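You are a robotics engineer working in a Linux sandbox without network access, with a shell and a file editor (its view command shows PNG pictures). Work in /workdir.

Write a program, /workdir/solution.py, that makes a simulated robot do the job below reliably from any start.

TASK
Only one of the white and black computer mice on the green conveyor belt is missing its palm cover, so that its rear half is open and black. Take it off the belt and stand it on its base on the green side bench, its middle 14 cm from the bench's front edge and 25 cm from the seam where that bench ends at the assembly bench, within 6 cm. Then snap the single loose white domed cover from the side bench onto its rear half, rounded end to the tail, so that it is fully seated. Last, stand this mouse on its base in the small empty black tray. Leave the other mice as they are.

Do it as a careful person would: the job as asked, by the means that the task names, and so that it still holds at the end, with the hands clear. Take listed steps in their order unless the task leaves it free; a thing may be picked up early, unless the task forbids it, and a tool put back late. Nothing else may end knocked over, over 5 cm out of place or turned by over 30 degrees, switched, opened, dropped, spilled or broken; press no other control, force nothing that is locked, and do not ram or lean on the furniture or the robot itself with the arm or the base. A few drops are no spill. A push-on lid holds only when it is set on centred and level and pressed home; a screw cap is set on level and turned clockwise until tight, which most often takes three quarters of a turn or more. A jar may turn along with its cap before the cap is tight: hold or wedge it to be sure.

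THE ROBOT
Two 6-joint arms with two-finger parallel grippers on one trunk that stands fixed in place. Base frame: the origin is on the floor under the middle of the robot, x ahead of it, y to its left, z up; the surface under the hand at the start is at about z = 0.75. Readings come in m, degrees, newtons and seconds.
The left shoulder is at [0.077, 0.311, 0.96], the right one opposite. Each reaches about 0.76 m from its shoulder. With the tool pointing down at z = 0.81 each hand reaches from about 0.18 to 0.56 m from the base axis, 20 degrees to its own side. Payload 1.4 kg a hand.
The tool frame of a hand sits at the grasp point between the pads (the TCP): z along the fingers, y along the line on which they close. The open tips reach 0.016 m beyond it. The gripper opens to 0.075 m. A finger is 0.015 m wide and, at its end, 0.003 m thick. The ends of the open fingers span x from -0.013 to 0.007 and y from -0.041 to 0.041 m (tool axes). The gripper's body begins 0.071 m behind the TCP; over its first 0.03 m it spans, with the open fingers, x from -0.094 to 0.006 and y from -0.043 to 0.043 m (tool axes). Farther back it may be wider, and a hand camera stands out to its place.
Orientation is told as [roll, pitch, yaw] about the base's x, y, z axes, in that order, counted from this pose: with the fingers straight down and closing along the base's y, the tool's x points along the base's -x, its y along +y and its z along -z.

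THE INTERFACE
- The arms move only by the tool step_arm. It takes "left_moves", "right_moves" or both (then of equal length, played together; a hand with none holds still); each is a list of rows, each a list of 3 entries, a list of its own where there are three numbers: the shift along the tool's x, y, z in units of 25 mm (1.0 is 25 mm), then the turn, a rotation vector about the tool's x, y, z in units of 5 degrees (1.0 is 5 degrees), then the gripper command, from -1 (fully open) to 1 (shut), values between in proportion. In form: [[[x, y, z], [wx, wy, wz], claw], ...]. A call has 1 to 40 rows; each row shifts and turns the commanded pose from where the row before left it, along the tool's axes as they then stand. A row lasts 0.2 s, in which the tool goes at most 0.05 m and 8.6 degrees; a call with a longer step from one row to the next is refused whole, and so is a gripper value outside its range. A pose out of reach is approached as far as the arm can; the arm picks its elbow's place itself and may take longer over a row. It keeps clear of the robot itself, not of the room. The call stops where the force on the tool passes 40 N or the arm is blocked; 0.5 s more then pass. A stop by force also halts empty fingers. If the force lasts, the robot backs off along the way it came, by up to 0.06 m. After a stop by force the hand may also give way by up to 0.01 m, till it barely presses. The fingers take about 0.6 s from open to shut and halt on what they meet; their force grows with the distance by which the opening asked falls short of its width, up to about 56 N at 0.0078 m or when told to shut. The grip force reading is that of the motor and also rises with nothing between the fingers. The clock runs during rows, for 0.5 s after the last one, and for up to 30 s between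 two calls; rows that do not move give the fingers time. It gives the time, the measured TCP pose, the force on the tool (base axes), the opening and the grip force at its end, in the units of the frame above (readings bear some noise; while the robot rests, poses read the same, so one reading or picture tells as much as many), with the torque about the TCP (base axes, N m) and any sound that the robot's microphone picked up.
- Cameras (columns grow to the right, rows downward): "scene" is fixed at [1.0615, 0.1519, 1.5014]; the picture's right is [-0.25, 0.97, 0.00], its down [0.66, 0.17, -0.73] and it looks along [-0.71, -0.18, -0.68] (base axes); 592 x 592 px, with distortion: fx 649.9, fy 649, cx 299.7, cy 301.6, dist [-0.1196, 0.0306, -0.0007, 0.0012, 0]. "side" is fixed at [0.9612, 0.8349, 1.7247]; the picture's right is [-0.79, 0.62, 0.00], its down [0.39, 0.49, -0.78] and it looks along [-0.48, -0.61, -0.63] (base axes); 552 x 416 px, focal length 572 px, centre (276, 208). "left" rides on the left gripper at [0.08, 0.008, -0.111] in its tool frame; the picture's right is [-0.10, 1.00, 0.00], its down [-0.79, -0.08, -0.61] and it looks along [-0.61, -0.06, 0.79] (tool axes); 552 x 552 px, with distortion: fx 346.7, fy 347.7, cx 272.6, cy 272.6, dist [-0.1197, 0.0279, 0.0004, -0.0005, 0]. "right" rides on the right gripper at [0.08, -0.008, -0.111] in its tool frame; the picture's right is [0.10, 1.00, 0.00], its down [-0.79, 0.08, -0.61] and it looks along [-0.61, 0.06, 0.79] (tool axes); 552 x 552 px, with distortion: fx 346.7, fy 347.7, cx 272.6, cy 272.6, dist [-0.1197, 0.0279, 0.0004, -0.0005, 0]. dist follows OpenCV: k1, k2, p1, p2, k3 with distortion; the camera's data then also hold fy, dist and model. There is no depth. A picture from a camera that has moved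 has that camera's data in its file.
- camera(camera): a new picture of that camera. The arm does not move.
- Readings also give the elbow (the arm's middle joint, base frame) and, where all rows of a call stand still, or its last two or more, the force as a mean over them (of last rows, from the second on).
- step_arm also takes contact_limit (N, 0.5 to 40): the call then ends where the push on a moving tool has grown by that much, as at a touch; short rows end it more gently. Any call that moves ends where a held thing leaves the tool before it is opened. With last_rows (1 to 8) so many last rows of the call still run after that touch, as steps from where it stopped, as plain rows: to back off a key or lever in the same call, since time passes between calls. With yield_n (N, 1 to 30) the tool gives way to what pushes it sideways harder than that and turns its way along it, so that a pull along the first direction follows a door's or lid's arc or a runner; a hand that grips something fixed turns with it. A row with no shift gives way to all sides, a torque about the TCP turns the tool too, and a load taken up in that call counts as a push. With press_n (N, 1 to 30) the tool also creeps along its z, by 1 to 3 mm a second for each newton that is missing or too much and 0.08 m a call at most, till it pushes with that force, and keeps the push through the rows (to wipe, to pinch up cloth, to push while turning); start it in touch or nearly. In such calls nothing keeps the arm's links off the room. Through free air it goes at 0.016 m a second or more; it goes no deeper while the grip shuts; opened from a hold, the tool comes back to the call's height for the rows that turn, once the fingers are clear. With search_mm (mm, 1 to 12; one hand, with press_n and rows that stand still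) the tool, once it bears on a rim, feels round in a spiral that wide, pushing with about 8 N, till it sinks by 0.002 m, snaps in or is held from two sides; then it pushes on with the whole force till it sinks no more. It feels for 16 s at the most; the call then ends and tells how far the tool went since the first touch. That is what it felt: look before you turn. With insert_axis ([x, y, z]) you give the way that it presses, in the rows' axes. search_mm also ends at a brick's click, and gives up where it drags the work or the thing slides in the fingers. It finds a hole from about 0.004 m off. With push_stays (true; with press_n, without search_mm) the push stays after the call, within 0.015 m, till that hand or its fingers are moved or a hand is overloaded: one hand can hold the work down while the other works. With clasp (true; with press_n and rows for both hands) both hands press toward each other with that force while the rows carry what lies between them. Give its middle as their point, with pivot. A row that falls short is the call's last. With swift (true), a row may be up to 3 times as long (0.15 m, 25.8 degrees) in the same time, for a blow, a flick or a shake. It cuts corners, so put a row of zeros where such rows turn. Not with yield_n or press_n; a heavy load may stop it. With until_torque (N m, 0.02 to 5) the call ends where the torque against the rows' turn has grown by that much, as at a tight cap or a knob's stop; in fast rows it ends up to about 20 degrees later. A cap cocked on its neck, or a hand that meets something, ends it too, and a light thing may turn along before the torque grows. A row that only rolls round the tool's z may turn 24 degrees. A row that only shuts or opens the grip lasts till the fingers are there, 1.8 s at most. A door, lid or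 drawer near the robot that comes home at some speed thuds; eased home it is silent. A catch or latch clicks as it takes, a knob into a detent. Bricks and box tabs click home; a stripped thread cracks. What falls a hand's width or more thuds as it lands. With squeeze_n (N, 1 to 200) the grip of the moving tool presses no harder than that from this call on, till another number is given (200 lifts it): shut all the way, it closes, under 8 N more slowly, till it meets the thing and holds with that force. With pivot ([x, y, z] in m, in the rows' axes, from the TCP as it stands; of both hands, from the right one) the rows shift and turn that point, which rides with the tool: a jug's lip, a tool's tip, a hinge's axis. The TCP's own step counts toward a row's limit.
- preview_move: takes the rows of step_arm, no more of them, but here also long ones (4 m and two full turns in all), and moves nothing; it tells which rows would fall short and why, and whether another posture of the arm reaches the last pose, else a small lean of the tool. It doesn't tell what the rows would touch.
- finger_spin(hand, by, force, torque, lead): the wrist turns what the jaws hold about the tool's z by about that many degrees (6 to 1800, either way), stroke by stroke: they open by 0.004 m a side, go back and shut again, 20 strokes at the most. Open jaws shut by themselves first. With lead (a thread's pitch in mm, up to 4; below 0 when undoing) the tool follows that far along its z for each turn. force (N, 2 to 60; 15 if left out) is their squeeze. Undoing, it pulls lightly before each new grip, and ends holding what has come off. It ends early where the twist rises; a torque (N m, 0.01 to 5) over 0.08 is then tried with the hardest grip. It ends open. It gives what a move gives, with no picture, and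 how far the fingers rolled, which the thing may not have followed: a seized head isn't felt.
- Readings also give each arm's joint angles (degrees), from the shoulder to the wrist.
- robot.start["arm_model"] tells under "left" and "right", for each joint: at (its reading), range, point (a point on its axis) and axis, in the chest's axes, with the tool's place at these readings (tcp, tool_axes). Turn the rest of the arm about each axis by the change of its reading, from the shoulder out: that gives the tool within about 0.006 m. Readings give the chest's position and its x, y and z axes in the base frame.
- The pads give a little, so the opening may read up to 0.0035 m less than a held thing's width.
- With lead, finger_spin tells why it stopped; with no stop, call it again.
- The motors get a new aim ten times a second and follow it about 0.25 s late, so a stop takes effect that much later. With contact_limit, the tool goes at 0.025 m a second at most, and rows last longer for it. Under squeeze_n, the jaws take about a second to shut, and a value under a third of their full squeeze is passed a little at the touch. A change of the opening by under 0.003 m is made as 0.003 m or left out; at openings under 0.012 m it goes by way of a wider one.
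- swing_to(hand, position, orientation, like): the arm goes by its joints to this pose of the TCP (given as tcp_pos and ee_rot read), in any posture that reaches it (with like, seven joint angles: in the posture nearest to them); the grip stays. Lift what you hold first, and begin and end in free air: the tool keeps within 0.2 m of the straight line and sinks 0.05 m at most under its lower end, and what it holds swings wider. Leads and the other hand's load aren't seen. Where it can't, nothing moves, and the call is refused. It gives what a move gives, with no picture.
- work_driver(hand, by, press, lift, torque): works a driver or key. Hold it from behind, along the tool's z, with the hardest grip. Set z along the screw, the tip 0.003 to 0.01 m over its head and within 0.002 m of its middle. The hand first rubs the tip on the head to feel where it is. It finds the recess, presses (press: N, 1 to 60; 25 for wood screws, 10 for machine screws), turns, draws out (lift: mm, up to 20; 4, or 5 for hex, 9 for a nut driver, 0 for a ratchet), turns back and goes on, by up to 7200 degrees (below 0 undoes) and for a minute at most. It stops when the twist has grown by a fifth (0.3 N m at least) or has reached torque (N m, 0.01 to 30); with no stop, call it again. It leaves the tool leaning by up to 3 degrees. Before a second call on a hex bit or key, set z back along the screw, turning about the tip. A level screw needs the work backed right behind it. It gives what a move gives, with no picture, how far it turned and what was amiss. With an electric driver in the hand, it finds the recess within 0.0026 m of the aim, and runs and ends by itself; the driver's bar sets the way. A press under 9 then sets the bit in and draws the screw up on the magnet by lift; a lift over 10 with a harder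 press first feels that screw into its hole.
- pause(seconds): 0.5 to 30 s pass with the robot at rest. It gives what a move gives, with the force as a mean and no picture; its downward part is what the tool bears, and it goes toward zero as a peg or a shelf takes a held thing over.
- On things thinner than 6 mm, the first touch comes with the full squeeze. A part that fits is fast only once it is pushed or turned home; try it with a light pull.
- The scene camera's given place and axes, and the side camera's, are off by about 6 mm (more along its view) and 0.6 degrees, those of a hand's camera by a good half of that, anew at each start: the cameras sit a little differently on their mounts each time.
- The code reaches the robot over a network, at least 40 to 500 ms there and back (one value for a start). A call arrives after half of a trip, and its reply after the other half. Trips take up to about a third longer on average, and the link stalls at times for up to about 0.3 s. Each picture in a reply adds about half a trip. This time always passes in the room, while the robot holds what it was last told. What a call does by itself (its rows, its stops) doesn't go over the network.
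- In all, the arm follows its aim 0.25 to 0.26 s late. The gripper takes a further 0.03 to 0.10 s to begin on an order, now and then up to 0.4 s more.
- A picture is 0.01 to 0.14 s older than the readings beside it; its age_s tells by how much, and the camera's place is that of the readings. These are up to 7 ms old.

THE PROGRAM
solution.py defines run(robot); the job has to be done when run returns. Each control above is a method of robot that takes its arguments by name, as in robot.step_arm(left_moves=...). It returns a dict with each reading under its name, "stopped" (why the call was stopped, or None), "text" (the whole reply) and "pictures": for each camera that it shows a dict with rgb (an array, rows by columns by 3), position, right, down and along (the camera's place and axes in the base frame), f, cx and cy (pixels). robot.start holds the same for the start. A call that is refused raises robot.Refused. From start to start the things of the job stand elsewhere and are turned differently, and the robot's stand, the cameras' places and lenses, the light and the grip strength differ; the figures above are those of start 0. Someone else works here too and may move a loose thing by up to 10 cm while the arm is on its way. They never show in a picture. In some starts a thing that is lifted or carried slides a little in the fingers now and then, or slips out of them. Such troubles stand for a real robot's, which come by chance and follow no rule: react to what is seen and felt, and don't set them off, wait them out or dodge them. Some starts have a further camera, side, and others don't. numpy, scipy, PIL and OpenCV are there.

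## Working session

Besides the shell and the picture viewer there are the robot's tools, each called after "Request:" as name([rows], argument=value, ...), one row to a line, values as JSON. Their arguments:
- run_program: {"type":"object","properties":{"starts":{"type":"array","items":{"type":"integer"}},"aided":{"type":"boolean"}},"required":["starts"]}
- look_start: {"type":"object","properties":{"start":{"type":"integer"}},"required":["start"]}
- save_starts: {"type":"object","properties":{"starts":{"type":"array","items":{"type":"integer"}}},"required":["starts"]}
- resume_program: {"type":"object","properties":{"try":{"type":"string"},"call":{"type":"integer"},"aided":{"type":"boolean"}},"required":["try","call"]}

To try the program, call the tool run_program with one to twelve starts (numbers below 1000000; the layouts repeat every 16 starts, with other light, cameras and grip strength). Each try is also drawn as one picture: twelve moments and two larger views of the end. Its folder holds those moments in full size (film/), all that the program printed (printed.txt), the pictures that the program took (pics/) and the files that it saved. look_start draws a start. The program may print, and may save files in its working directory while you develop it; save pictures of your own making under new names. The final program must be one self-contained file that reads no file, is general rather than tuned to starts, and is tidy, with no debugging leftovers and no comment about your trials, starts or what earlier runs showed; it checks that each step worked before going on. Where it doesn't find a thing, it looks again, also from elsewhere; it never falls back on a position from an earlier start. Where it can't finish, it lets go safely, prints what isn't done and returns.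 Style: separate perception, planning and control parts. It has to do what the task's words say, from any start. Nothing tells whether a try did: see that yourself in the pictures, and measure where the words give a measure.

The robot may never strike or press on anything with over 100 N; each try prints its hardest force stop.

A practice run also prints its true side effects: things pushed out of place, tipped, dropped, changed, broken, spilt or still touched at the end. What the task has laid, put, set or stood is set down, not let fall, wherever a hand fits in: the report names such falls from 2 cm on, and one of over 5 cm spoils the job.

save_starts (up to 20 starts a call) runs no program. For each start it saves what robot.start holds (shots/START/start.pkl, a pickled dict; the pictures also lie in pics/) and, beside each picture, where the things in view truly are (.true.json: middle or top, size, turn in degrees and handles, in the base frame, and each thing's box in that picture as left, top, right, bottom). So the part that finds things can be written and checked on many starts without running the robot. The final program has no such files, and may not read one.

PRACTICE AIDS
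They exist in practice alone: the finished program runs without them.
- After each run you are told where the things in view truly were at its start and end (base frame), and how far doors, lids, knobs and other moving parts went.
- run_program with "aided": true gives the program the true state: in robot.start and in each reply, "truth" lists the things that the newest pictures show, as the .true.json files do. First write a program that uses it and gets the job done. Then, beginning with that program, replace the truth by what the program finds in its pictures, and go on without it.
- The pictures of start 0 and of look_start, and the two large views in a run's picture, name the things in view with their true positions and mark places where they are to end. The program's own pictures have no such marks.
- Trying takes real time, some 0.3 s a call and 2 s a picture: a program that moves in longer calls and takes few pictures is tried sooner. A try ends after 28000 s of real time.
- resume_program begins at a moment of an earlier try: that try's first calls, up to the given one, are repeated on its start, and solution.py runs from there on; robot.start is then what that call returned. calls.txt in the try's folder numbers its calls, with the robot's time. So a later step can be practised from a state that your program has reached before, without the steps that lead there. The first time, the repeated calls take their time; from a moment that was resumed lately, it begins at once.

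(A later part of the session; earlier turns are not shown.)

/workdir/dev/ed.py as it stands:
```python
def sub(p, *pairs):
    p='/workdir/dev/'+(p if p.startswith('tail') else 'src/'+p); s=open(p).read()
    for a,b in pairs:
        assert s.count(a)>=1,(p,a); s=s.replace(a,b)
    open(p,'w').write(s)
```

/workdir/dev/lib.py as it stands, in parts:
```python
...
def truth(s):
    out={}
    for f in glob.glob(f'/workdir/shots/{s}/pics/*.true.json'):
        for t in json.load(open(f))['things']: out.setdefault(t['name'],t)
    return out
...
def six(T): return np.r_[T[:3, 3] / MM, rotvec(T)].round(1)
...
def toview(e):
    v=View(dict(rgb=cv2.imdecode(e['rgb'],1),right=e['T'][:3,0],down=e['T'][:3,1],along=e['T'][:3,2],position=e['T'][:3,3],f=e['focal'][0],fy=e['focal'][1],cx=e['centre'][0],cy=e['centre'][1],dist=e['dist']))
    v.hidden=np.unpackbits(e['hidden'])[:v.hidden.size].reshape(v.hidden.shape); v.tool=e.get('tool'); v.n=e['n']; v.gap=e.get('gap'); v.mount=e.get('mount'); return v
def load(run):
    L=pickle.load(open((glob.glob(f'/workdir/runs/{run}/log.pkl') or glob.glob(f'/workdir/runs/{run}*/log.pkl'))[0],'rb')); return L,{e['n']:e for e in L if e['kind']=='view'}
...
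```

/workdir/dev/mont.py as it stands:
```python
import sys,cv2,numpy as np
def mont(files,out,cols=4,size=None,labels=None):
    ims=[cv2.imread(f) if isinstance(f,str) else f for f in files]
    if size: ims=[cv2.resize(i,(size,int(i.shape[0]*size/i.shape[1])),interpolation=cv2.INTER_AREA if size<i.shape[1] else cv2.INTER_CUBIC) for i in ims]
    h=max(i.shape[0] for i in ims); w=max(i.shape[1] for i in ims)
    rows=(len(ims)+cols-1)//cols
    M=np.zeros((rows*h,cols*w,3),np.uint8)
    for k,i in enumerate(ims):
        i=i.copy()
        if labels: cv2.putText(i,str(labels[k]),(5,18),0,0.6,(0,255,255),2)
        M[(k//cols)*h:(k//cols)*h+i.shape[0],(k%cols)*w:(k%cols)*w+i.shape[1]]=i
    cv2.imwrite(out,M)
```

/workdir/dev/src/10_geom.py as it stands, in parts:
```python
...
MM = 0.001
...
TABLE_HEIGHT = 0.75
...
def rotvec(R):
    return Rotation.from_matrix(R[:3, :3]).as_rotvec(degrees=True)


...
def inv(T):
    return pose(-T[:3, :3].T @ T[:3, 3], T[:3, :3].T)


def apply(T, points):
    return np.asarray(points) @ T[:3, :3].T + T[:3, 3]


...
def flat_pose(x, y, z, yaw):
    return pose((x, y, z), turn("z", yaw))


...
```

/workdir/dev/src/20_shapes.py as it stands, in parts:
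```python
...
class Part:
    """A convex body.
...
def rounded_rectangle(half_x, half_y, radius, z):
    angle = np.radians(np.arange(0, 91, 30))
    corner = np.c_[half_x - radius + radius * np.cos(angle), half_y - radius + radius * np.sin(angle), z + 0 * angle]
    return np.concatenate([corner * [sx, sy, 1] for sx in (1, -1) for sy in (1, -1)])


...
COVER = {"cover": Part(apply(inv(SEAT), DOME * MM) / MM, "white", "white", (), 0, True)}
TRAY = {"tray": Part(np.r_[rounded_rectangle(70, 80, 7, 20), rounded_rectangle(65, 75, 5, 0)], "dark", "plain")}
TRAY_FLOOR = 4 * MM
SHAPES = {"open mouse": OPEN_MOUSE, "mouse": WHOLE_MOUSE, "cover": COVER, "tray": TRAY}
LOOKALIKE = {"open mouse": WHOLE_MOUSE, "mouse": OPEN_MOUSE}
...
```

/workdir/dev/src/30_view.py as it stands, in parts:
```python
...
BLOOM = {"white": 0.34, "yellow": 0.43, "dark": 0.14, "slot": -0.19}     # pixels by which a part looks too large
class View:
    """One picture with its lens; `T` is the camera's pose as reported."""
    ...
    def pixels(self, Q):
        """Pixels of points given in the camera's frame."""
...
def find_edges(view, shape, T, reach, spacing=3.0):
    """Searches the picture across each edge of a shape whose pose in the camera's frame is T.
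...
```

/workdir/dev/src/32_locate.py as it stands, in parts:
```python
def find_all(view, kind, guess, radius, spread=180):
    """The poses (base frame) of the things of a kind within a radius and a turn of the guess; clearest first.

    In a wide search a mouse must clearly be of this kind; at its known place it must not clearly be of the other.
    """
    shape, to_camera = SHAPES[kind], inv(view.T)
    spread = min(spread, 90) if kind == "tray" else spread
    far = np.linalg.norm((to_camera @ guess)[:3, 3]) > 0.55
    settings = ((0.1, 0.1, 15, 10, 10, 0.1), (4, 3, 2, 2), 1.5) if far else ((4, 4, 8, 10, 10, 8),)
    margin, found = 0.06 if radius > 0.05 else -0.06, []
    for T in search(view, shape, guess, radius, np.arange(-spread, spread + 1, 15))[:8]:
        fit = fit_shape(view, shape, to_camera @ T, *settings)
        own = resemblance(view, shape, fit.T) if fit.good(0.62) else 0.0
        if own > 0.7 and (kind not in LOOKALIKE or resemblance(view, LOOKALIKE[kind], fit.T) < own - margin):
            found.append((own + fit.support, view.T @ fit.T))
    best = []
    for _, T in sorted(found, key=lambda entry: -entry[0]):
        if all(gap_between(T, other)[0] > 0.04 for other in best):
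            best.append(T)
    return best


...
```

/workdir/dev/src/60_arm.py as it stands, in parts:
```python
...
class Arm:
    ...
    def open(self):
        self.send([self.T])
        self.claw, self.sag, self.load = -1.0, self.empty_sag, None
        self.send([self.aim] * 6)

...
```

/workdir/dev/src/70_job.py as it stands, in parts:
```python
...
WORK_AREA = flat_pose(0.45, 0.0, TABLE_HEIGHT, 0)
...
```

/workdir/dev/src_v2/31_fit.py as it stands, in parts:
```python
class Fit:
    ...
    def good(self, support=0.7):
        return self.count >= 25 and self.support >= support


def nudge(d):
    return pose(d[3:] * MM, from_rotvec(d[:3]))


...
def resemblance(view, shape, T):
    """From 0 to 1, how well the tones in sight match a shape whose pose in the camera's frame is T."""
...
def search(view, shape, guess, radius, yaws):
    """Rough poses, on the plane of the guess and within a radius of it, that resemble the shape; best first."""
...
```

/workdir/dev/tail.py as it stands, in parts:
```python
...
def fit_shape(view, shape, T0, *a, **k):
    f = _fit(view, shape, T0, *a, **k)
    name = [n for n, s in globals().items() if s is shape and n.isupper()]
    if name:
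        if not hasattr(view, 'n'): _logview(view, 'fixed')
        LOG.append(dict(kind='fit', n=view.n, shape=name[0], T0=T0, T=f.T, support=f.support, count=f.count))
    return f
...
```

View /workdir/dev/m1.png

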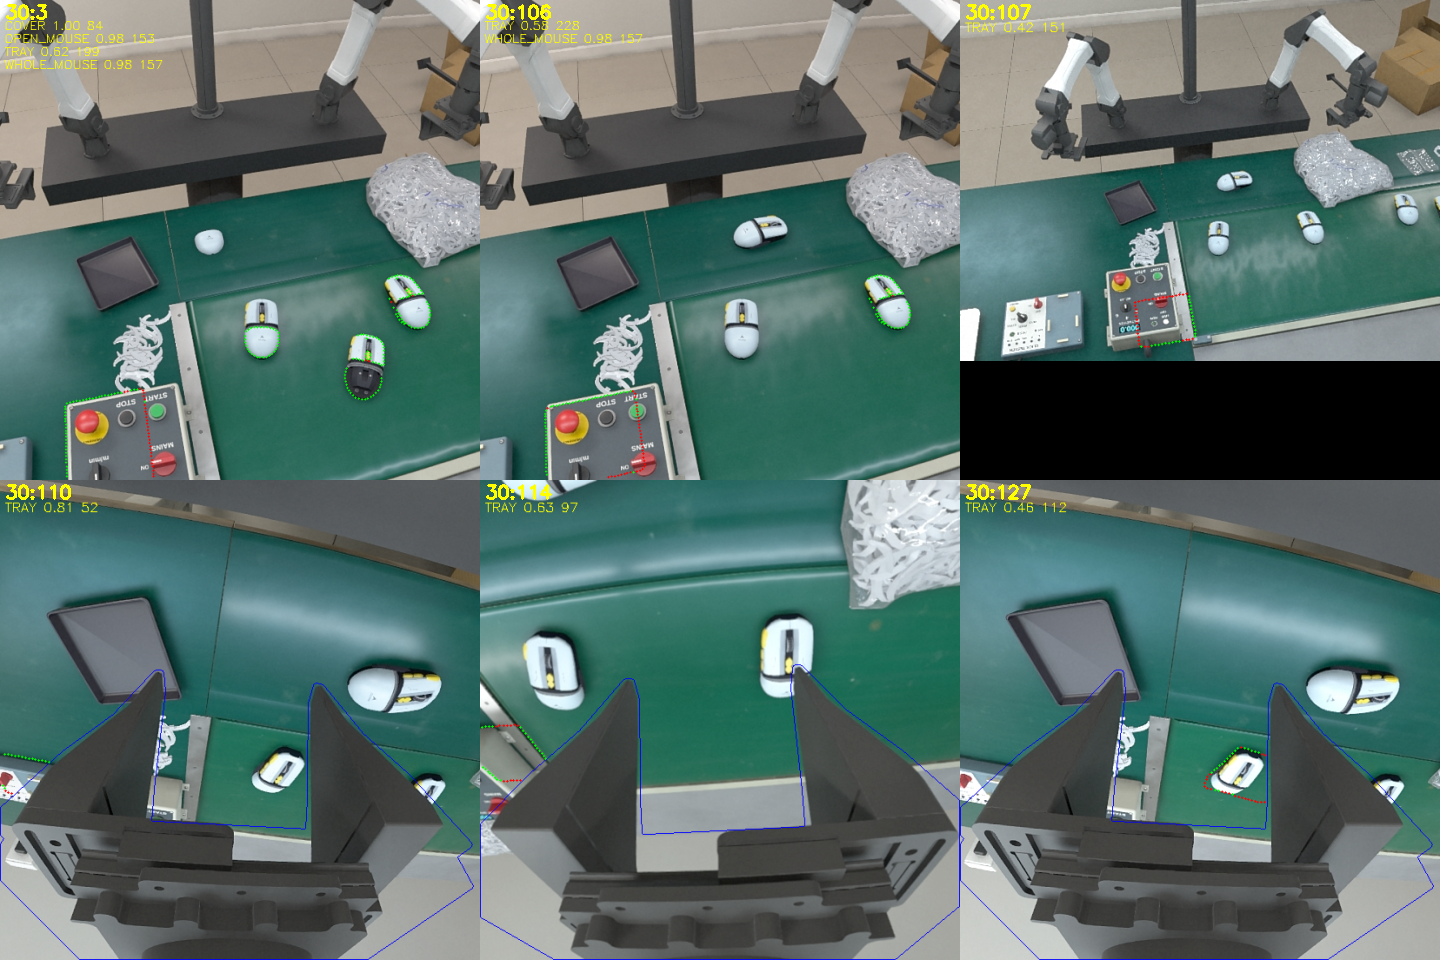

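```bash
cd /workdir/dev; export OMP_NUM_THREADS=1 OPENBLAS_NUM_THREADS=1; python - <<'E'
from lib import *
print([v for k,v in truth(0).items() if 'tray' in k])
for s in range(16):
    t=truth(s); 
    print(s,[[v[x] for x in v if x not in('name','box')] for k,v in t.items() if 'tray' in k])
for run,n in (('020_start30',3),('020_start26',3),('020_start31',3)):
    L,V=load(run); v=toview(V[n])
    for T in search(v,TRAY,WORK_AREA,.52,np.arange(-90,91,15))[:10]:
        f=fit_shape(v,TRAY,inv(v.T)@T,(0.1, 0.1, 15, 10, 10, 0.1), (4, 3, 2, 2), 1.5)
        print(run,six(T)[[0,1,5]],six(v.T@f.T)[[0,1,5]],'%.2f %d %.2f'%(f.support,f.count,resemblance(v,TRAY,f.T)))
E
```

```text
[{'name': 'black tray', 'top': [0.318, -0.278, 0.754], 'size': [0.126, 0.146], 'yaw': 28.0}, {'name': 'black parts tray', 'centre': [0.318, -0.278, 0.76], 'size': [0.14, 0.16, 0.02], 'yaw': 28.0, 'tilt': 0, 'foot_top_z': [0.75, 0.77], 'box': [171, 172, 244, 217]}]
0 [[[0.318, -0.278, 0.754], [0.126, 0.146], 28.0], [[0.318, -0.278, 0.76], [0.14, 0.16, 0.02], 28.0, 0, [0.75, 0.77]]]
1 [[[0.233, -0.307, 0.754], [0.126, 0.146], 3.0]]
2 [[[0.272, -0.299, 0.754], [0.126, 0.146], 167.0], [[0.272, -0.299, 0.76], [0.14, 0.16, 0.02], 167.0, 0, [0.75, 0.77]]]
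3 [[[0.317, -0.334, 0.754], [0.126, 0.146], -41.0], [[0.317, -0.334, 0.76], [0.14, 0.16, 0.02], -41.0, 0, [0.75, 0.77]]]
4 [[[0.292, -0.299, 0.754], [0.126, 0.146], 143.0], [[0.292, -0.299, 0.76], [0.14, 0.16, 0.02], 143.0, 0, [0.75, 0.77]]]
5 [[[0.35, -0.358, 0.754], [0.126, 0.146], -168.0], [[0.35, -0.358, 0.76], [0.14, 0.16, 0.02], -168.0, 0, [0.75, 0.77]]]
6 [[[0.414, -0.223, 0.754], [0.126, 0.146], 88.0], [[0.414, -0.223, 0.76], [0.14, 0.16, 0.02], 88.0, 0, [0.75, 0.77]]]
7 [[[0.289, -0.324, 0.754], [0.126, 0.146], 54.0], [[0.289, -0.324, 0.76], [0.14, 0.16, 0.02], 54.0, 0, [0.75, 0.77]]]
8 [[[0.366, -0.364, 0.754], [0.126, 0.146], -168.0], [[0.366, -0.364, 0.76], [0.14, 0.16, 0.02], -168.0, 0, [0.75, 0.77]]]
9 [[[0.361, -0.317, 0.754], [0.126, 0.146], 162.0], [[0.361, -0.317, 0.76], [0.14, 0.16, 0.02], 162.0, 0, [0.75, 0.77]]]
10 [[[0.421, -0.154, 0.754], [0.126, 0.146], 13.0], [[0.421, -0.154, 0.76], [0.14, 0.16, 0.02], 13.0, 0, [0.75, 0.77]]]
11 [[[0.316, -0.187, 0.754], [0.126, 0.146], 36.0], [[0.316, -0.187, 0.76], [0.14, 0.16, 0.02], 36.0, 0, [0.75, 0.77]]]
12 [[[0.321, -0.15, 0.754], [0.126, 0.146], 156.0], [[0.321, -0.15, 0.76], [0.14, 0.16, 0.02], 156.0, 0, [0.75, 0.77]]]
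13 [[[0.356, -0.279, 0.754], [0.126, 0.146], 98.0], [[0.356, -0.279, 0.76], [0.14, 0.16, 0.02], 98.0, 0, [0.75, 0.77]]]
14 [[[0.38, -0.287, 0.754], [0.126, 0.146], -72.0], [[0.38, -0.287, 0.76], [0.14, 0.16, 0.02], -72.0, 0, [0.75, 0.77]]]
15 [[[0.352, -0.268, 0.754], [0.126, 0.146], 120.0], [[0.352, -0.268, 0.76], [0.14, 0.16, 0.02], 120.0, 0, [0.75, 0.77]]]
020_start30 [ 372.9 -280.7  -75. ] [ 375.  -281.4  -72.4] 0.48 201 0.95
020_start30 [438.3 429.  -75. ] [431.8 431.6 -76.4] 0.34 187 0.73
020_start30 [ 562.6 -213.2    0. ] [ 560.1 -220.1    1.1] 0.26 238 0.72
020_start30 [ 735.7 -318.1  -90. ] [ 738.4 -317.1  -89.9] 0.62 199 0.78
020_start30 [563.6   9.2  15. ] [574.5  10.2   6.9] 0.05 231 0.72
020_start30 [565.7 -31.4 -15. ] [571.3 -32.9 -16.2] 0.04 233 0.70
020_start30 [598.  319.8  60. ] [601.8 333.4  77.9] 0.05 216 0.66
020_start30 [701.5 151.8   0. ] [697.2 151.3   8.5] 0.04 248 0.67
020_start30 [ 735.7 -208.3  -90. ] [ 738.3 -210.9  -90.1] 0.47 256 0.70
020_start30 [717.6 187.4 -30. ] [718.7 186.8 -30.7] 0.04 251 0.66
020_start26 [ 412.  -139.4   15. ] [ 413.9 -137.    12.9] 0.59 225 0.94
020_start26 [686.5 229.3 -75. ] [679.2 229.3 -69.1] 0.09 254 0.65
020_start26 [ 401.4 -105.5  -45. ] [ 406.7 -107.   -46.9] 0.09 222 0.71
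020_start26 [633.9  94.7  75. ] [633.9  94.7  75. ] 0.00 255 0.66
020_start26 [ 622.4 -105.3    0. ] [ 627.5 -106.5    0.1] 0.16 281 0.62
020_start26 [ 191.5 -328.4    0. ] [ 182.7 -336.1   -0.1] 0.58 146 0.70
020_start26 [663.  169.1 -30. ] [663.7 170.6 -28.2] 0.19 257 0.69
020_start26 [635.3 146.5  15. ] [642.4 141.4  19.2] 0.07 252 0.63
020_start26 [615.5 412.4 -45. ] [610.  423.  -54.6] 0.10 163 0.72
020_start26 [ 609.2 -159.7  -90. ] [ 607.2 -163.8  -92.6] 0.04 277 0.64
020_start31 [ 327.  -267.2  -60. ] [ 333.  -265.   -60.6] 0.56 169 0.91
020_start31 [ 706.3 -264.3  -90. ] [ 699.3 -261.5  -90.1] 0.41 232 0.59
020_start31 [412.4 498.2  15. ] [422.7 494.2  12.1] 0.35 158 0.72
020_start31 [568.9 357.   45. ] [563.8 362.4  36.4] 0.09 187 0.64
020_start31 [560.4  53.7 -90. ] [553.3  53.6 -89.3] 0.06 193 0.67
020_start31 [ 565.1 -174.     0. ] [ 561.5 -177.3   -0.3] 0.27 205 0.70
020_start31 [554.3  17.8 -30. ] [555.5  17.3 -21.9] 0.05 199 0.66
020_start31 [ 817.8 -167.8  -90. ] [ 820.5 -167.1  -90. ] 0.37 241 0.67
020_start31 [615.2 189.4  75. ] [606.7 191.   78.3] 0.06 197 0.67
020_start31 [ 671.6 -272.4    0. ] [ 676.8 -267.2    6. ] 0.23 232 0.67
```

```bash
cd /workdir/dev; export OMP_NUM_THREADS=1 OPENBLAS_NUM_THREADS=1; cat > t15.py <<'E'
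from lib import *
def ov(v,shape,T,z=4,crop=65):
    c=v.pixels(apply(T,[0,0,.01])); o=np.clip(c.astype(int)-crop,0,v.size-2*crop)
    im=(255*(v.rgb[o[1]:o[1]+2*crop,o[0]:o[0]+2*crop,::-1]/255)**.6).astype(np.uint8); im=cv2.resize(im,None,fx=z,fy=z,interpolation=cv2.INTER_CUBIC)
    for r in find_edges(v,shape,T,2,2):
        u=v.pixels(apply(T,r['points'])); ok=(r['strength']>.1)&(abs(((u-r['found'])*r['normal']).sum(1))<1)
        for p,k in zip((u-o+.5)*z-.5,ok): cv2.circle(im,(int(round(p[0])),int(round(p[1]))),1,(0,255,0) if k else (0,0,255),-1)
    return im
if __name__=='__main__':
  ims=[]
  for run,n in (('020_start30',3),('020_start26',3),('020_start31',3)):
    L,V=load(run); v=toview(V[n])
    T=search(v,TRAY,WORK_AREA,.52,np.arange(-90,91,15))[0]
    f=fit_shape(v,TRAY,inv(v.T)@T,(0.1, 0.1, 15, 10, 10, 0.1), (4, 3, 2, 2), 1.5); ims.append(ov(v,TRAY,f.T))
    f=fit_shape(v,TRAY,inv(v.T)@T,(1,1, 15, 10, 10, 10), (8,6,4, 3, 2, 2), 1.5); print(f.support,six(v.T@f.T))
  mont(ims,'m1.png',3,480,['a','b','c'])
E
python t15.py
```

```text
0.9845360824742269 [ 353.9 -282.4  721.3    0.5   -0.1  -72.6]
0.9819004524886877 [ 403.  -135.8  737.8    0.7   -0.8   12.4]
1.0 [ 311.3 -267.2  734.3    0.1   -0.6  -59.9]
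```

View /workdir/dev/m1.png

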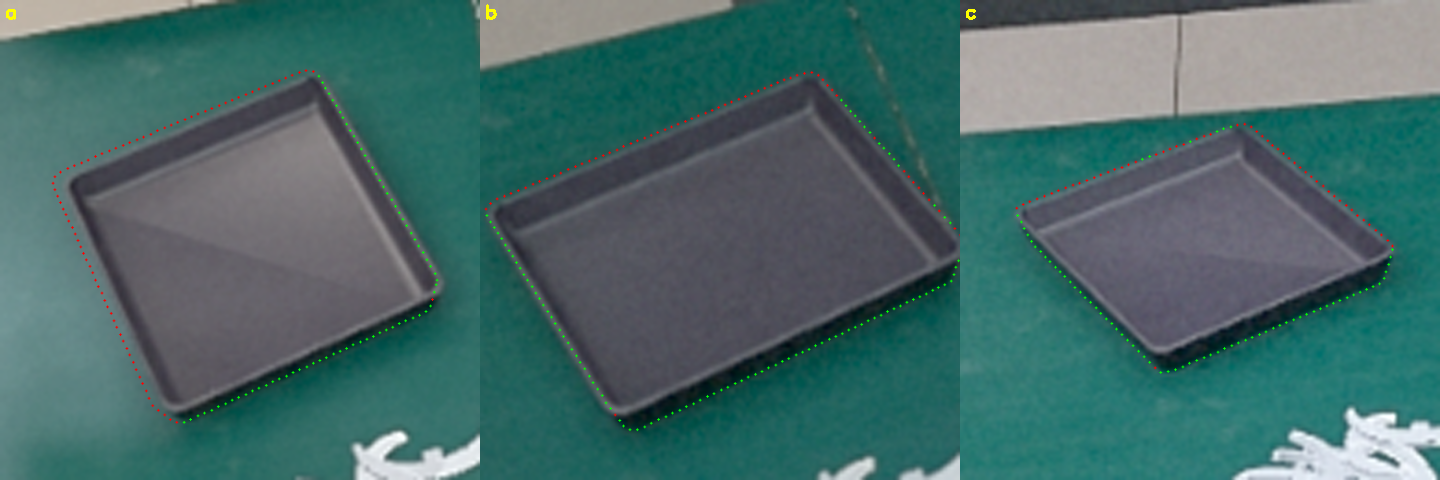

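```bash
cd /workdir/dev; export OMP_NUM_THREADS=1 OPENBLAS_NUM_THREADS=1; cat > t16.py <<'E'
from lib import *
from scipy.optimize import least_squares
def tray(p): return {"tray": Part(np.r_[rounded_rectangle(p[0],p[1],p[2],p[3]), rounded_rectangle(p[4],p[5],p[6],0)], "dark", "plain")}
obs=[]
for s in range(36):
    st=pickle.load(open(f'/workdir/shots/{s}/start.pkl','rb')); t=truth(s)['black tray']
    for c in ('scene','side','right'):
        if c not in st['pictures']: continue
        v=View(st['pictures'][c]); T=inv(v.T)@flat_pose(*t['top'][:2],.75,t['yaw'])
        if c=='right': continue
        f=fit_shape(v,TRAY,T,(1,1,5,12,12,10),(14,10,8,6,4,3,2,2),1.5)
        if f.good(.85) and f.count>100: obs.append([v,f.T,T,c,s])
for run in glob.glob('/workdir/runs/020*')+glob.glob('/workdir/runs/019*'):
    L,V=load(run.split('/')[-1]); done=set()
    for e in L:
        if e['kind']=='fit' and e['shape']=='TRAY' and e['support']>.87 and e['count']>200 and e['n'] not in done and V[e['n']]['side']!='fixed':
            v=toview(V[e['n']]); h=[x for x in L if x['kind'] in('track','find') and x['n']==e['n'] and x['what']=='tray']
            v.hidden=np.unpackbits(h[0]['hidden'])[:v.hidden.size].reshape(v.hidden.shape)
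            obs.append([v,e['T'],None,'hand',run[-7:]]); done.add(e['n'])
print([(c,sum(o[3]==c for o in obs)) for c in ('scene','side','hand')])
p=np.array([70,80,7,20,65,75,5,0.14]); p0=p.copy()
for it in range(6):
    sh=tray(p); BLOOM['dark']=0; H=np.diag(1/np.array([5,5,3,2,5,5,3,1.])**2); g=H@(p-p0); R={}
    for o in obs:
        v,T=o[:2]; r=find_edges(v,sh,T,3,2)[0]
        def res(x,d):
            P=tray(x)['tray'].points; pts=P[r['a']]+r['t'][:,None]*(P[r['b']]-P[r['a']])
            m=np.sum((v.pixels(apply(T@nudge(d),pts))-r['found'])*r['normal'],1)+x[7]*np.linalg.norm(r['normal'],axis=1)
            if o[2] is not None:
                D=inv(o[2])@T@nudge(d); E=T@nudge(d)
                m=np.r_[m,rotvec(D)[:2]/.6*3,(np.linalg.norm(E[:3,3])-np.linalg.norm(o[2][:3,3]))/MM/8*3]
            return m
        d=np.zeros(6); m=res(p,d); n=len(r['t'])
        Jp=np.stack([(res(p+.01*e,d)-m)/.01 for e in np.eye(8)],1); Jd=np.stack([(res(p,d+.01*e)-m)/.01 for e in np.eye(6)],1)
        w=np.ones(len(m)); w[:n]=r['strength']/(1+(m[:n]/1.)**2)
        A=Jd.T@(Jd*w[:,None])+np.eye(6)*.01; B=Jd.T@(Jp*w[:,None]); b=Jd.T@(w*m)
        H+=Jp.T@(Jp*w[:,None])-B.T@np.linalg.solve(A,B); g+=Jp.T@(w*m)-B.T@np.linalg.solve(A,b); o[5:]=[A,B,b]
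        R.setdefault(o[3],[]).append(np.median(abs(m[:n])))
    dp=-np.linalg.solve(H,g); p=p+dp
    for o in obs: o[1]=o[1]@nudge(-np.linalg.solve(o[5],o[7]+o[6]@dp))
    print(p,{k:round(np.mean(x),2) for k,x in R.items()})
print([(o[4],o[3][:2],round((np.linalg.norm(o[1][:3,3])-np.linalg.norm(o[2][:3,3]))/MM)) for o in obs if o[2] is not None])
E
python t16.py
```

```text
Traceback (most recent call last):
  File "/workdir/dev/t16.py", line 14, in <module>
    L,V=load(run.split('/')[-1]); done=set()
        ~~~~^^^^^^^^^^^^^^^^^^^^
  File "/workdir/dev/lib.py", line 29, in load
    L=pickle.load(open((glob.glob(f'/workdir/runs/{run}/log.pkl') or glob.glob(f'/workdir/runs/{run}*/log.pkl'))[0],'rb')); return L,{e['n']:e for e in L if e['kind']=='view'}
                       ~~~~~~~~~~~~~~~~~~~~~~~~~~~~~~~~~~~~~~~~~~~~~~~~~~~~~~~~~~~~~~~~~~~~~~~~~~~~~~~~~~~~~~~~~^^^
IndexError: list index out of range
```

```bash
cd /workdir/dev; export OMP_NUM_THREADS=1 OPENBLAS_NUM_THREADS=1; sed -i "s#for run in glob.glob('/workdir/runs/020\*')+glob.glob('/workdir/runs/019\*'):#for run in [r[:-8] for r in glob.glob('/workdir/runs/020*/log.pkl')+glob.glob('/workdir/runs/01[5-9]*/log.pkl')]:#" t16.py; python t16.py
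```

```text
[('scene', 36), ('side', 33), ('hand', 16)]
[69.34 79.22  7.33 17.21 65.14 75.17  5.7  -0.18] {'scene': np.float64(0.14), 'side': np.float64(0.14), 'hand': np.float64(0.14)}
[69.11 78.95  7.35 16.57 65.07 75.06  5.18 -0.07] {'scene': np.float64(0.15), 'side': np.float64(0.12), 'hand': np.float64(0.15)}
[69.05 78.89  7.38 16.49 65.   74.99  4.63 -0.04] {'scene': np.float64(0.14), 'side': np.float64(0.12), 'hand': np.float64(0.16)}
[69.05 78.91  7.42 16.57 64.97 74.91  4.2  -0.05] {'scene': np.float64(0.14), 'side': np.float64(0.12), 'hand': np.float64(0.17)}
[69.07 78.92  7.48 16.73 64.83 74.75  3.66 -0.05] {'scene': np.float64(0.14), 'side': np.float64(0.12), 'hand': np.float64(0.16)}
[69.09 78.93  7.5  16.83 64.78 74.67  3.3  -0.06] {'scene': np.float64(0.14), 'side': np.float64(0.12), 'hand': np.float64(0.16)}
[(0, 'sc', -1), (0, 'si', 0), (1, 'sc', 0), (1, 'si', 0), (2, 'sc', 0), (2, 'si', 1), (3, 'sc', -1), (3, 'si', 0), (4, 'sc', -2), (4, 'si', 0), (5, 'sc', -1), (5, 'si', 0), (6, 'sc', 2), (6, 'si', 0), (7, 'sc', -1), (8, 'sc', 0), (9, 'sc', 0), (9, 'si', 1), (10, 'sc', 1), (10, 'si', 0), (11, 'sc', -3), (11, 'si', -8), (12, 'sc', 0), (12, 'si', -1), (13, 'sc', 0), (13, 'si', 4), (14, 'sc', 0), (14, 'si', 0), (15, 'sc', 0), (15, 'si', 1), (16, 'sc', -2), (16, 'si', 0), (17, 'sc', -3), (17, 'si', 0), (18, 'sc', -1), (18, 'si', 1), (19, 'sc', 2), (19, 'si', 1), (20, 'sc', 2), (20, 'si', 0), (21, 'sc', 1), (21, 'si', -1), (22, 'sc', -3), (22, 'si', 1), (23, 'sc', -1), (24, 'sc', 4), (24, 'si', 0), (25, 'sc', 1), (25, 'si', 0), (26, 'sc', 1), (26, 'si', 1), (27, 'sc', -4), (27, 'si', 1), (28, 'sc', -1), (28, 'si', 1), (29, 'sc', 0), (29, 'si', 0), (30, 'sc', 8), (30, 'si', 0), (31, 'sc', 2), (31, 'si', 0), (32, 'sc', 0), (32, 'si', 0), (33, 'sc', 1), (33,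 'si', 0), (34, 'sc', 1), (34, 'si', 0), (35, 'sc', 1), (35, 'si', -3)]
```

```bash
cd /workdir/dev; export OMP_NUM_THREADS=1 OPENBLAS_NUM_THREADS=1; python - <<'E'
from ed import sub
sub('20_shapes.py',('rounded_rectangle(70, 80, 7, 20), rounded_rectangle(65, 75, 5, 0)','rounded_rectangle(69, 78.8, 7.5, 17), rounded_rectangle(64.7, 74.7, 4, 0)'))
sub('32_locate.py',('''    far = np.linalg.norm((to_camera @ guess)[:3, 3]) > 0.55
    settings = ((0.1, 0.1, 15, 10, 10, 0.1), (4, 3, 2, 2), 1.5) if far''','''    far = view.T[2, 3] > TABLE_HEIGHT + 0.55
    settings = ((0.2, 0.2, 15, 10, 10, 1.2), (5, 4, 3, 2, 2), 1.5) if far'''))
E
cat > t17.py <<'E'
from lib import *
rows=[]
for s in range(int(sys.argv[1]),36,2):
    st=pickle.load(open(f'/workdir/shots/{s}/start.pkl','rb')); tr=truth(s)
    for c in ('scene','side'):
        if c not in st['pictures']: continue
        v=View(st['pictures'][c])
        for kind in ('tray','open mouse','cover','mouse'):
            shape=SHAPES[kind]; sp=90 if kind=='tray' else 180
            for T in search(v,shape,WORK_AREA,.52,np.arange(-sp,sp+1,15))[:8]:
                f=fit_shape(v,shape,inv(v.T)@T,(0.2, 0.2, 15, 10, 10, 1.2), (5, 4, 3, 2, 2), 1.5)
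                if not f.good(.4): continue
                own=resemblance(v,shape,f.T); oth=resemblance(v,LOOKALIKE[kind],f.T) if kind in LOOKALIKE else 0
                rows.append((s,c,kind,v.T@f.T,f.support,f.count,own,oth))
pickle.dump(rows,open('r17_%s.pkl'%sys.argv[1],'wb'))
E
(python t17.py 0 & python t17.py 1; wait); python - <<'E'
from lib import *
print({k:v.get('centre') for k,v in truth(3).items()})
E
```

```text
{'loose-covered mouse': [0.597, 0.141, 0.772], 'side bench': None, 'black tray': None, 'bag of light guides': [0.355, 0.5, 0.798], 'black parts tray': [0.317, -0.334, 0.76], 'white palm cover': [0.34, -0.07, 0.762], 'frosted light guide': [0.515, -0.215, 0.757], 'left mouse button': [0.554, 0.639, 0.78], 'yellow thumb button': [0.564, 0.623, 0.775]}
```

```bash
cd /workdir/dev; export OMP_NUM_THREADS=1 OPENBLAS_NUM_THREADS=1; cat > t18.py <<'E'
from lib import *
rows=pickle.load(open('r17_0.pkl','rb'))+pickle.load(open('r17_1.pkl','rb'))
S={}
for s,c,kind,T,sup,cnt,own,oth in rows:
    tr=truth(s); p=lambda n:np.array(tr[n].get('centre') or tr[n]['top'])[:2] if n in tr else np.array([9,9.])
    bx,by=p('white palm cover')+[0,.15]
    P={'tray':[p('black tray')],'open mouse':[p('loose-covered mouse')],'cover':[p('white palm cover')],'mouse':[(bx+.26,by+.22),(bx+.248,by-.093)]}[kind]
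    d=min(np.linalg.norm(T[:2,3]-q) for q in P)
    S.setdefault((kind,d<.03),[]).append((round(sup,2),round(own,2),round(own-oth,2),cnt,s,c[:2],int(T[0,3]*1000),int(T[1,3]*1000),int(d*1000)))
for kind in ('tray','open mouse','cover','mouse'):
    t=S[kind,True]; print(kind,'true',len(t),'lowest sup',sorted(t)[:5],'\n   lowest own',sorted(t,key=lambda r:r[1])[:4],'\n   lowest margin',sorted(t,key=lambda r:r[2])[:3], 'max d',max(r[-1] for r in t))
    f=[r for r in S.get((kind,False),[]) if r[0]>=.6 and r[1]>.68 and r[2]>.04 and (kind!='cover' or r[6]<500) and (kind!='mouse' or r[7]<450)]; print('   false',len(f),sorted(f,key=lambda r:-r[0]-r[1])[:8])
E
python t18.py
```

```text
tray true 77 lowest sup [(0.44, 0.71, 0.71, 142, 31, 'si', 338, -249, 22), (0.47, 0.72, 0.72, 152, 3, 'si', 308, -355, 23), (0.47, 0.79, 0.79, 122, 16, 'si', 323, -277, 5), (0.48, 0.74, 0.74, 192, 16, 'sc', 334, -294, 23), (0.49, 0.8, 0.8, 168, 21, 'si', 339, -336, 24)] 
   lowest own [(0.44, 0.71, 0.71, 142, 31, 'si', 338, -249, 22), (0.47, 0.72, 0.72, 152, 3, 'si', 308, -355, 23), (0.48, 0.74, 0.74, 192, 16, 'sc', 334, -294, 23), (1.0, 0.75, 0.75, 101, 34, 'si', 263, -306, 11)] 
   lowest margin [(0.44, 0.71, 0.71, 142, 31, 'si', 338, -249, 22), (0.47, 0.72, 0.72, 152, 3, 'si', 308, -355, 23), (0.48, 0.74, 0.74, 192, 16, 'sc', 334, -294, 23)] max d 29
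   false 2 [(0.65, 0.81, 0.81, 139, 21, 'sc', 765, -208, 441), (0.63, 0.79, 0.79, 143, 32, 'si', 727, -335, 413)]
open mouse true 72 lowest sup [(0.91, 0.85, 0.28, 236, 17, 'sc', 536, 198, 14), (0.91, 0.85, 0.29, 162, 27, 'sc', 569, 152, 14), (0.95, 0.83, 0.28, 197, 25, 'si', 627, 235, 8), (0.96, 0.88, 0.27, 170, 16, 'sc', 581, 156, 17), (0.96, 0.88, 0.31, 101, 25, 'sc', 637, 238, 7)] 
   lowest own [(0.97, 0.76, 0.22, 143, 34, 'sc', 611, 212, 5), (1.0, 0.77, 0.21, 87, 34, 'si', 595, 209, 11), (1.0, 0.78, 0.22, 98, 18, 'sc', 606, 204, 5), (0.98, 0.78, 0.22, 125, 7, 'sc', 621, 194, 3)] 
   lowest margin [(1.0, 0.77, 0.21, 87, 34, 'si', 595, 209, 11), (1.0, 0.78, 0.22, 98, 18, 'sc', 606, 204, 5), (0.97, 0.76, 0.22, 143, 34, 'sc', 611, 212, 5)] max d 21
   false 0 []
cover true 70 lowest sup [(0.44, 0.83, 0.83, 62, 2, 'si', 314, -9, 27), (0.62, 0.84, 0.84, 73, 28, 'sc', 264, 24, 25), (0.89, 0.93, 0.93, 57, 34, 'sc', 350, -17, 11), (0.91, 0.94, 0.94, 56, 14, 'si', 329, -65, 10), (0.93, 0.85, 0.85, 70, 26, 'si', 393, 33, 4)] 
   lowest own [(0.44, 0.83, 0.83, 62, 2, 'si', 314, -9, 27), (0.62, 0.84, 0.84, 73, 28, 'sc', 264, 24, 25), (0.93, 0.85, 0.85, 70, 26, 'si', 393, 33, 4), (1.0, 0.86, 0.86, 48, 20, 'si', 323, -16, 16)] 
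   lowest margin [(0.44, 0.83, 0.83, 62, 2, 'si', 314, -9, 27), (0.62, 0.84, 0.84, 73, 28, 'sc', 264, 24, 25), (0.93, 0.85, 0.85, 70, 26, 'si', 393, 33, 4)] max d 27
   false 7 [(0.65, 0.78, 0.78, 43, 33, 'si', 476, 49, 199), (0.65, 0.75, 0.75, 57, 17, 'si', 490, 52, 213), (0.69, 0.71, 0.71, 39, 33, 'si', 494, 362, 433), (0.62, 0.76, 0.76, 65, 33, 'sc', 488, 39, 206), (0.67, 0.7, 0.7, 42, 28, 'si', 485, 112, 212), (0.61, 0.76, 0.76, 64, 33, 'sc', 498, 341, 417), (0.6, 0.75, 0.75, 55, 12, 'sc', 494, 384, 409)]
mouse true 136 lowest sup [(0.62, 0.65, 0.22, 106, 23, 'si', 600, 301, 1), (0.81, 0.8, 0.21, 106, 7, 'si', 604, 296, 5), (0.87, 0.76, 0.14, 210, 29, 'sc', 597, 290, 9), (0.91, 0.78, 0.14, 161, 27, 'sc', 574, 30, 15), (0.91, 0.83, 0.17, 129, 11, 'sc', 569, 23, 22)] 
   lowest own [(0.62, 0.65, 0.22, 106, 23, 'si', 600, 301, 1), (0.99, 0.73, 0.12, 178, 25, 'si', 584, 26, 11), (0.99, 0.74, 0.12, 162, 6, 'si', 637, 35, 1), (0.98, 0.74, 0.1, 85, 12, 'sc', 536, 69, 17)] 
   lowest margin [(1.0, 0.75, 0.1, 80, 12, 'sc', 545, 383, 16), (0.98, 0.74, 0.1, 85, 12, 'sc', 536, 69, 17), (1.0, 0.75, 0.1, 206, 26, 'si', 638, 85, 1)] max d 23
   false 0 []
```

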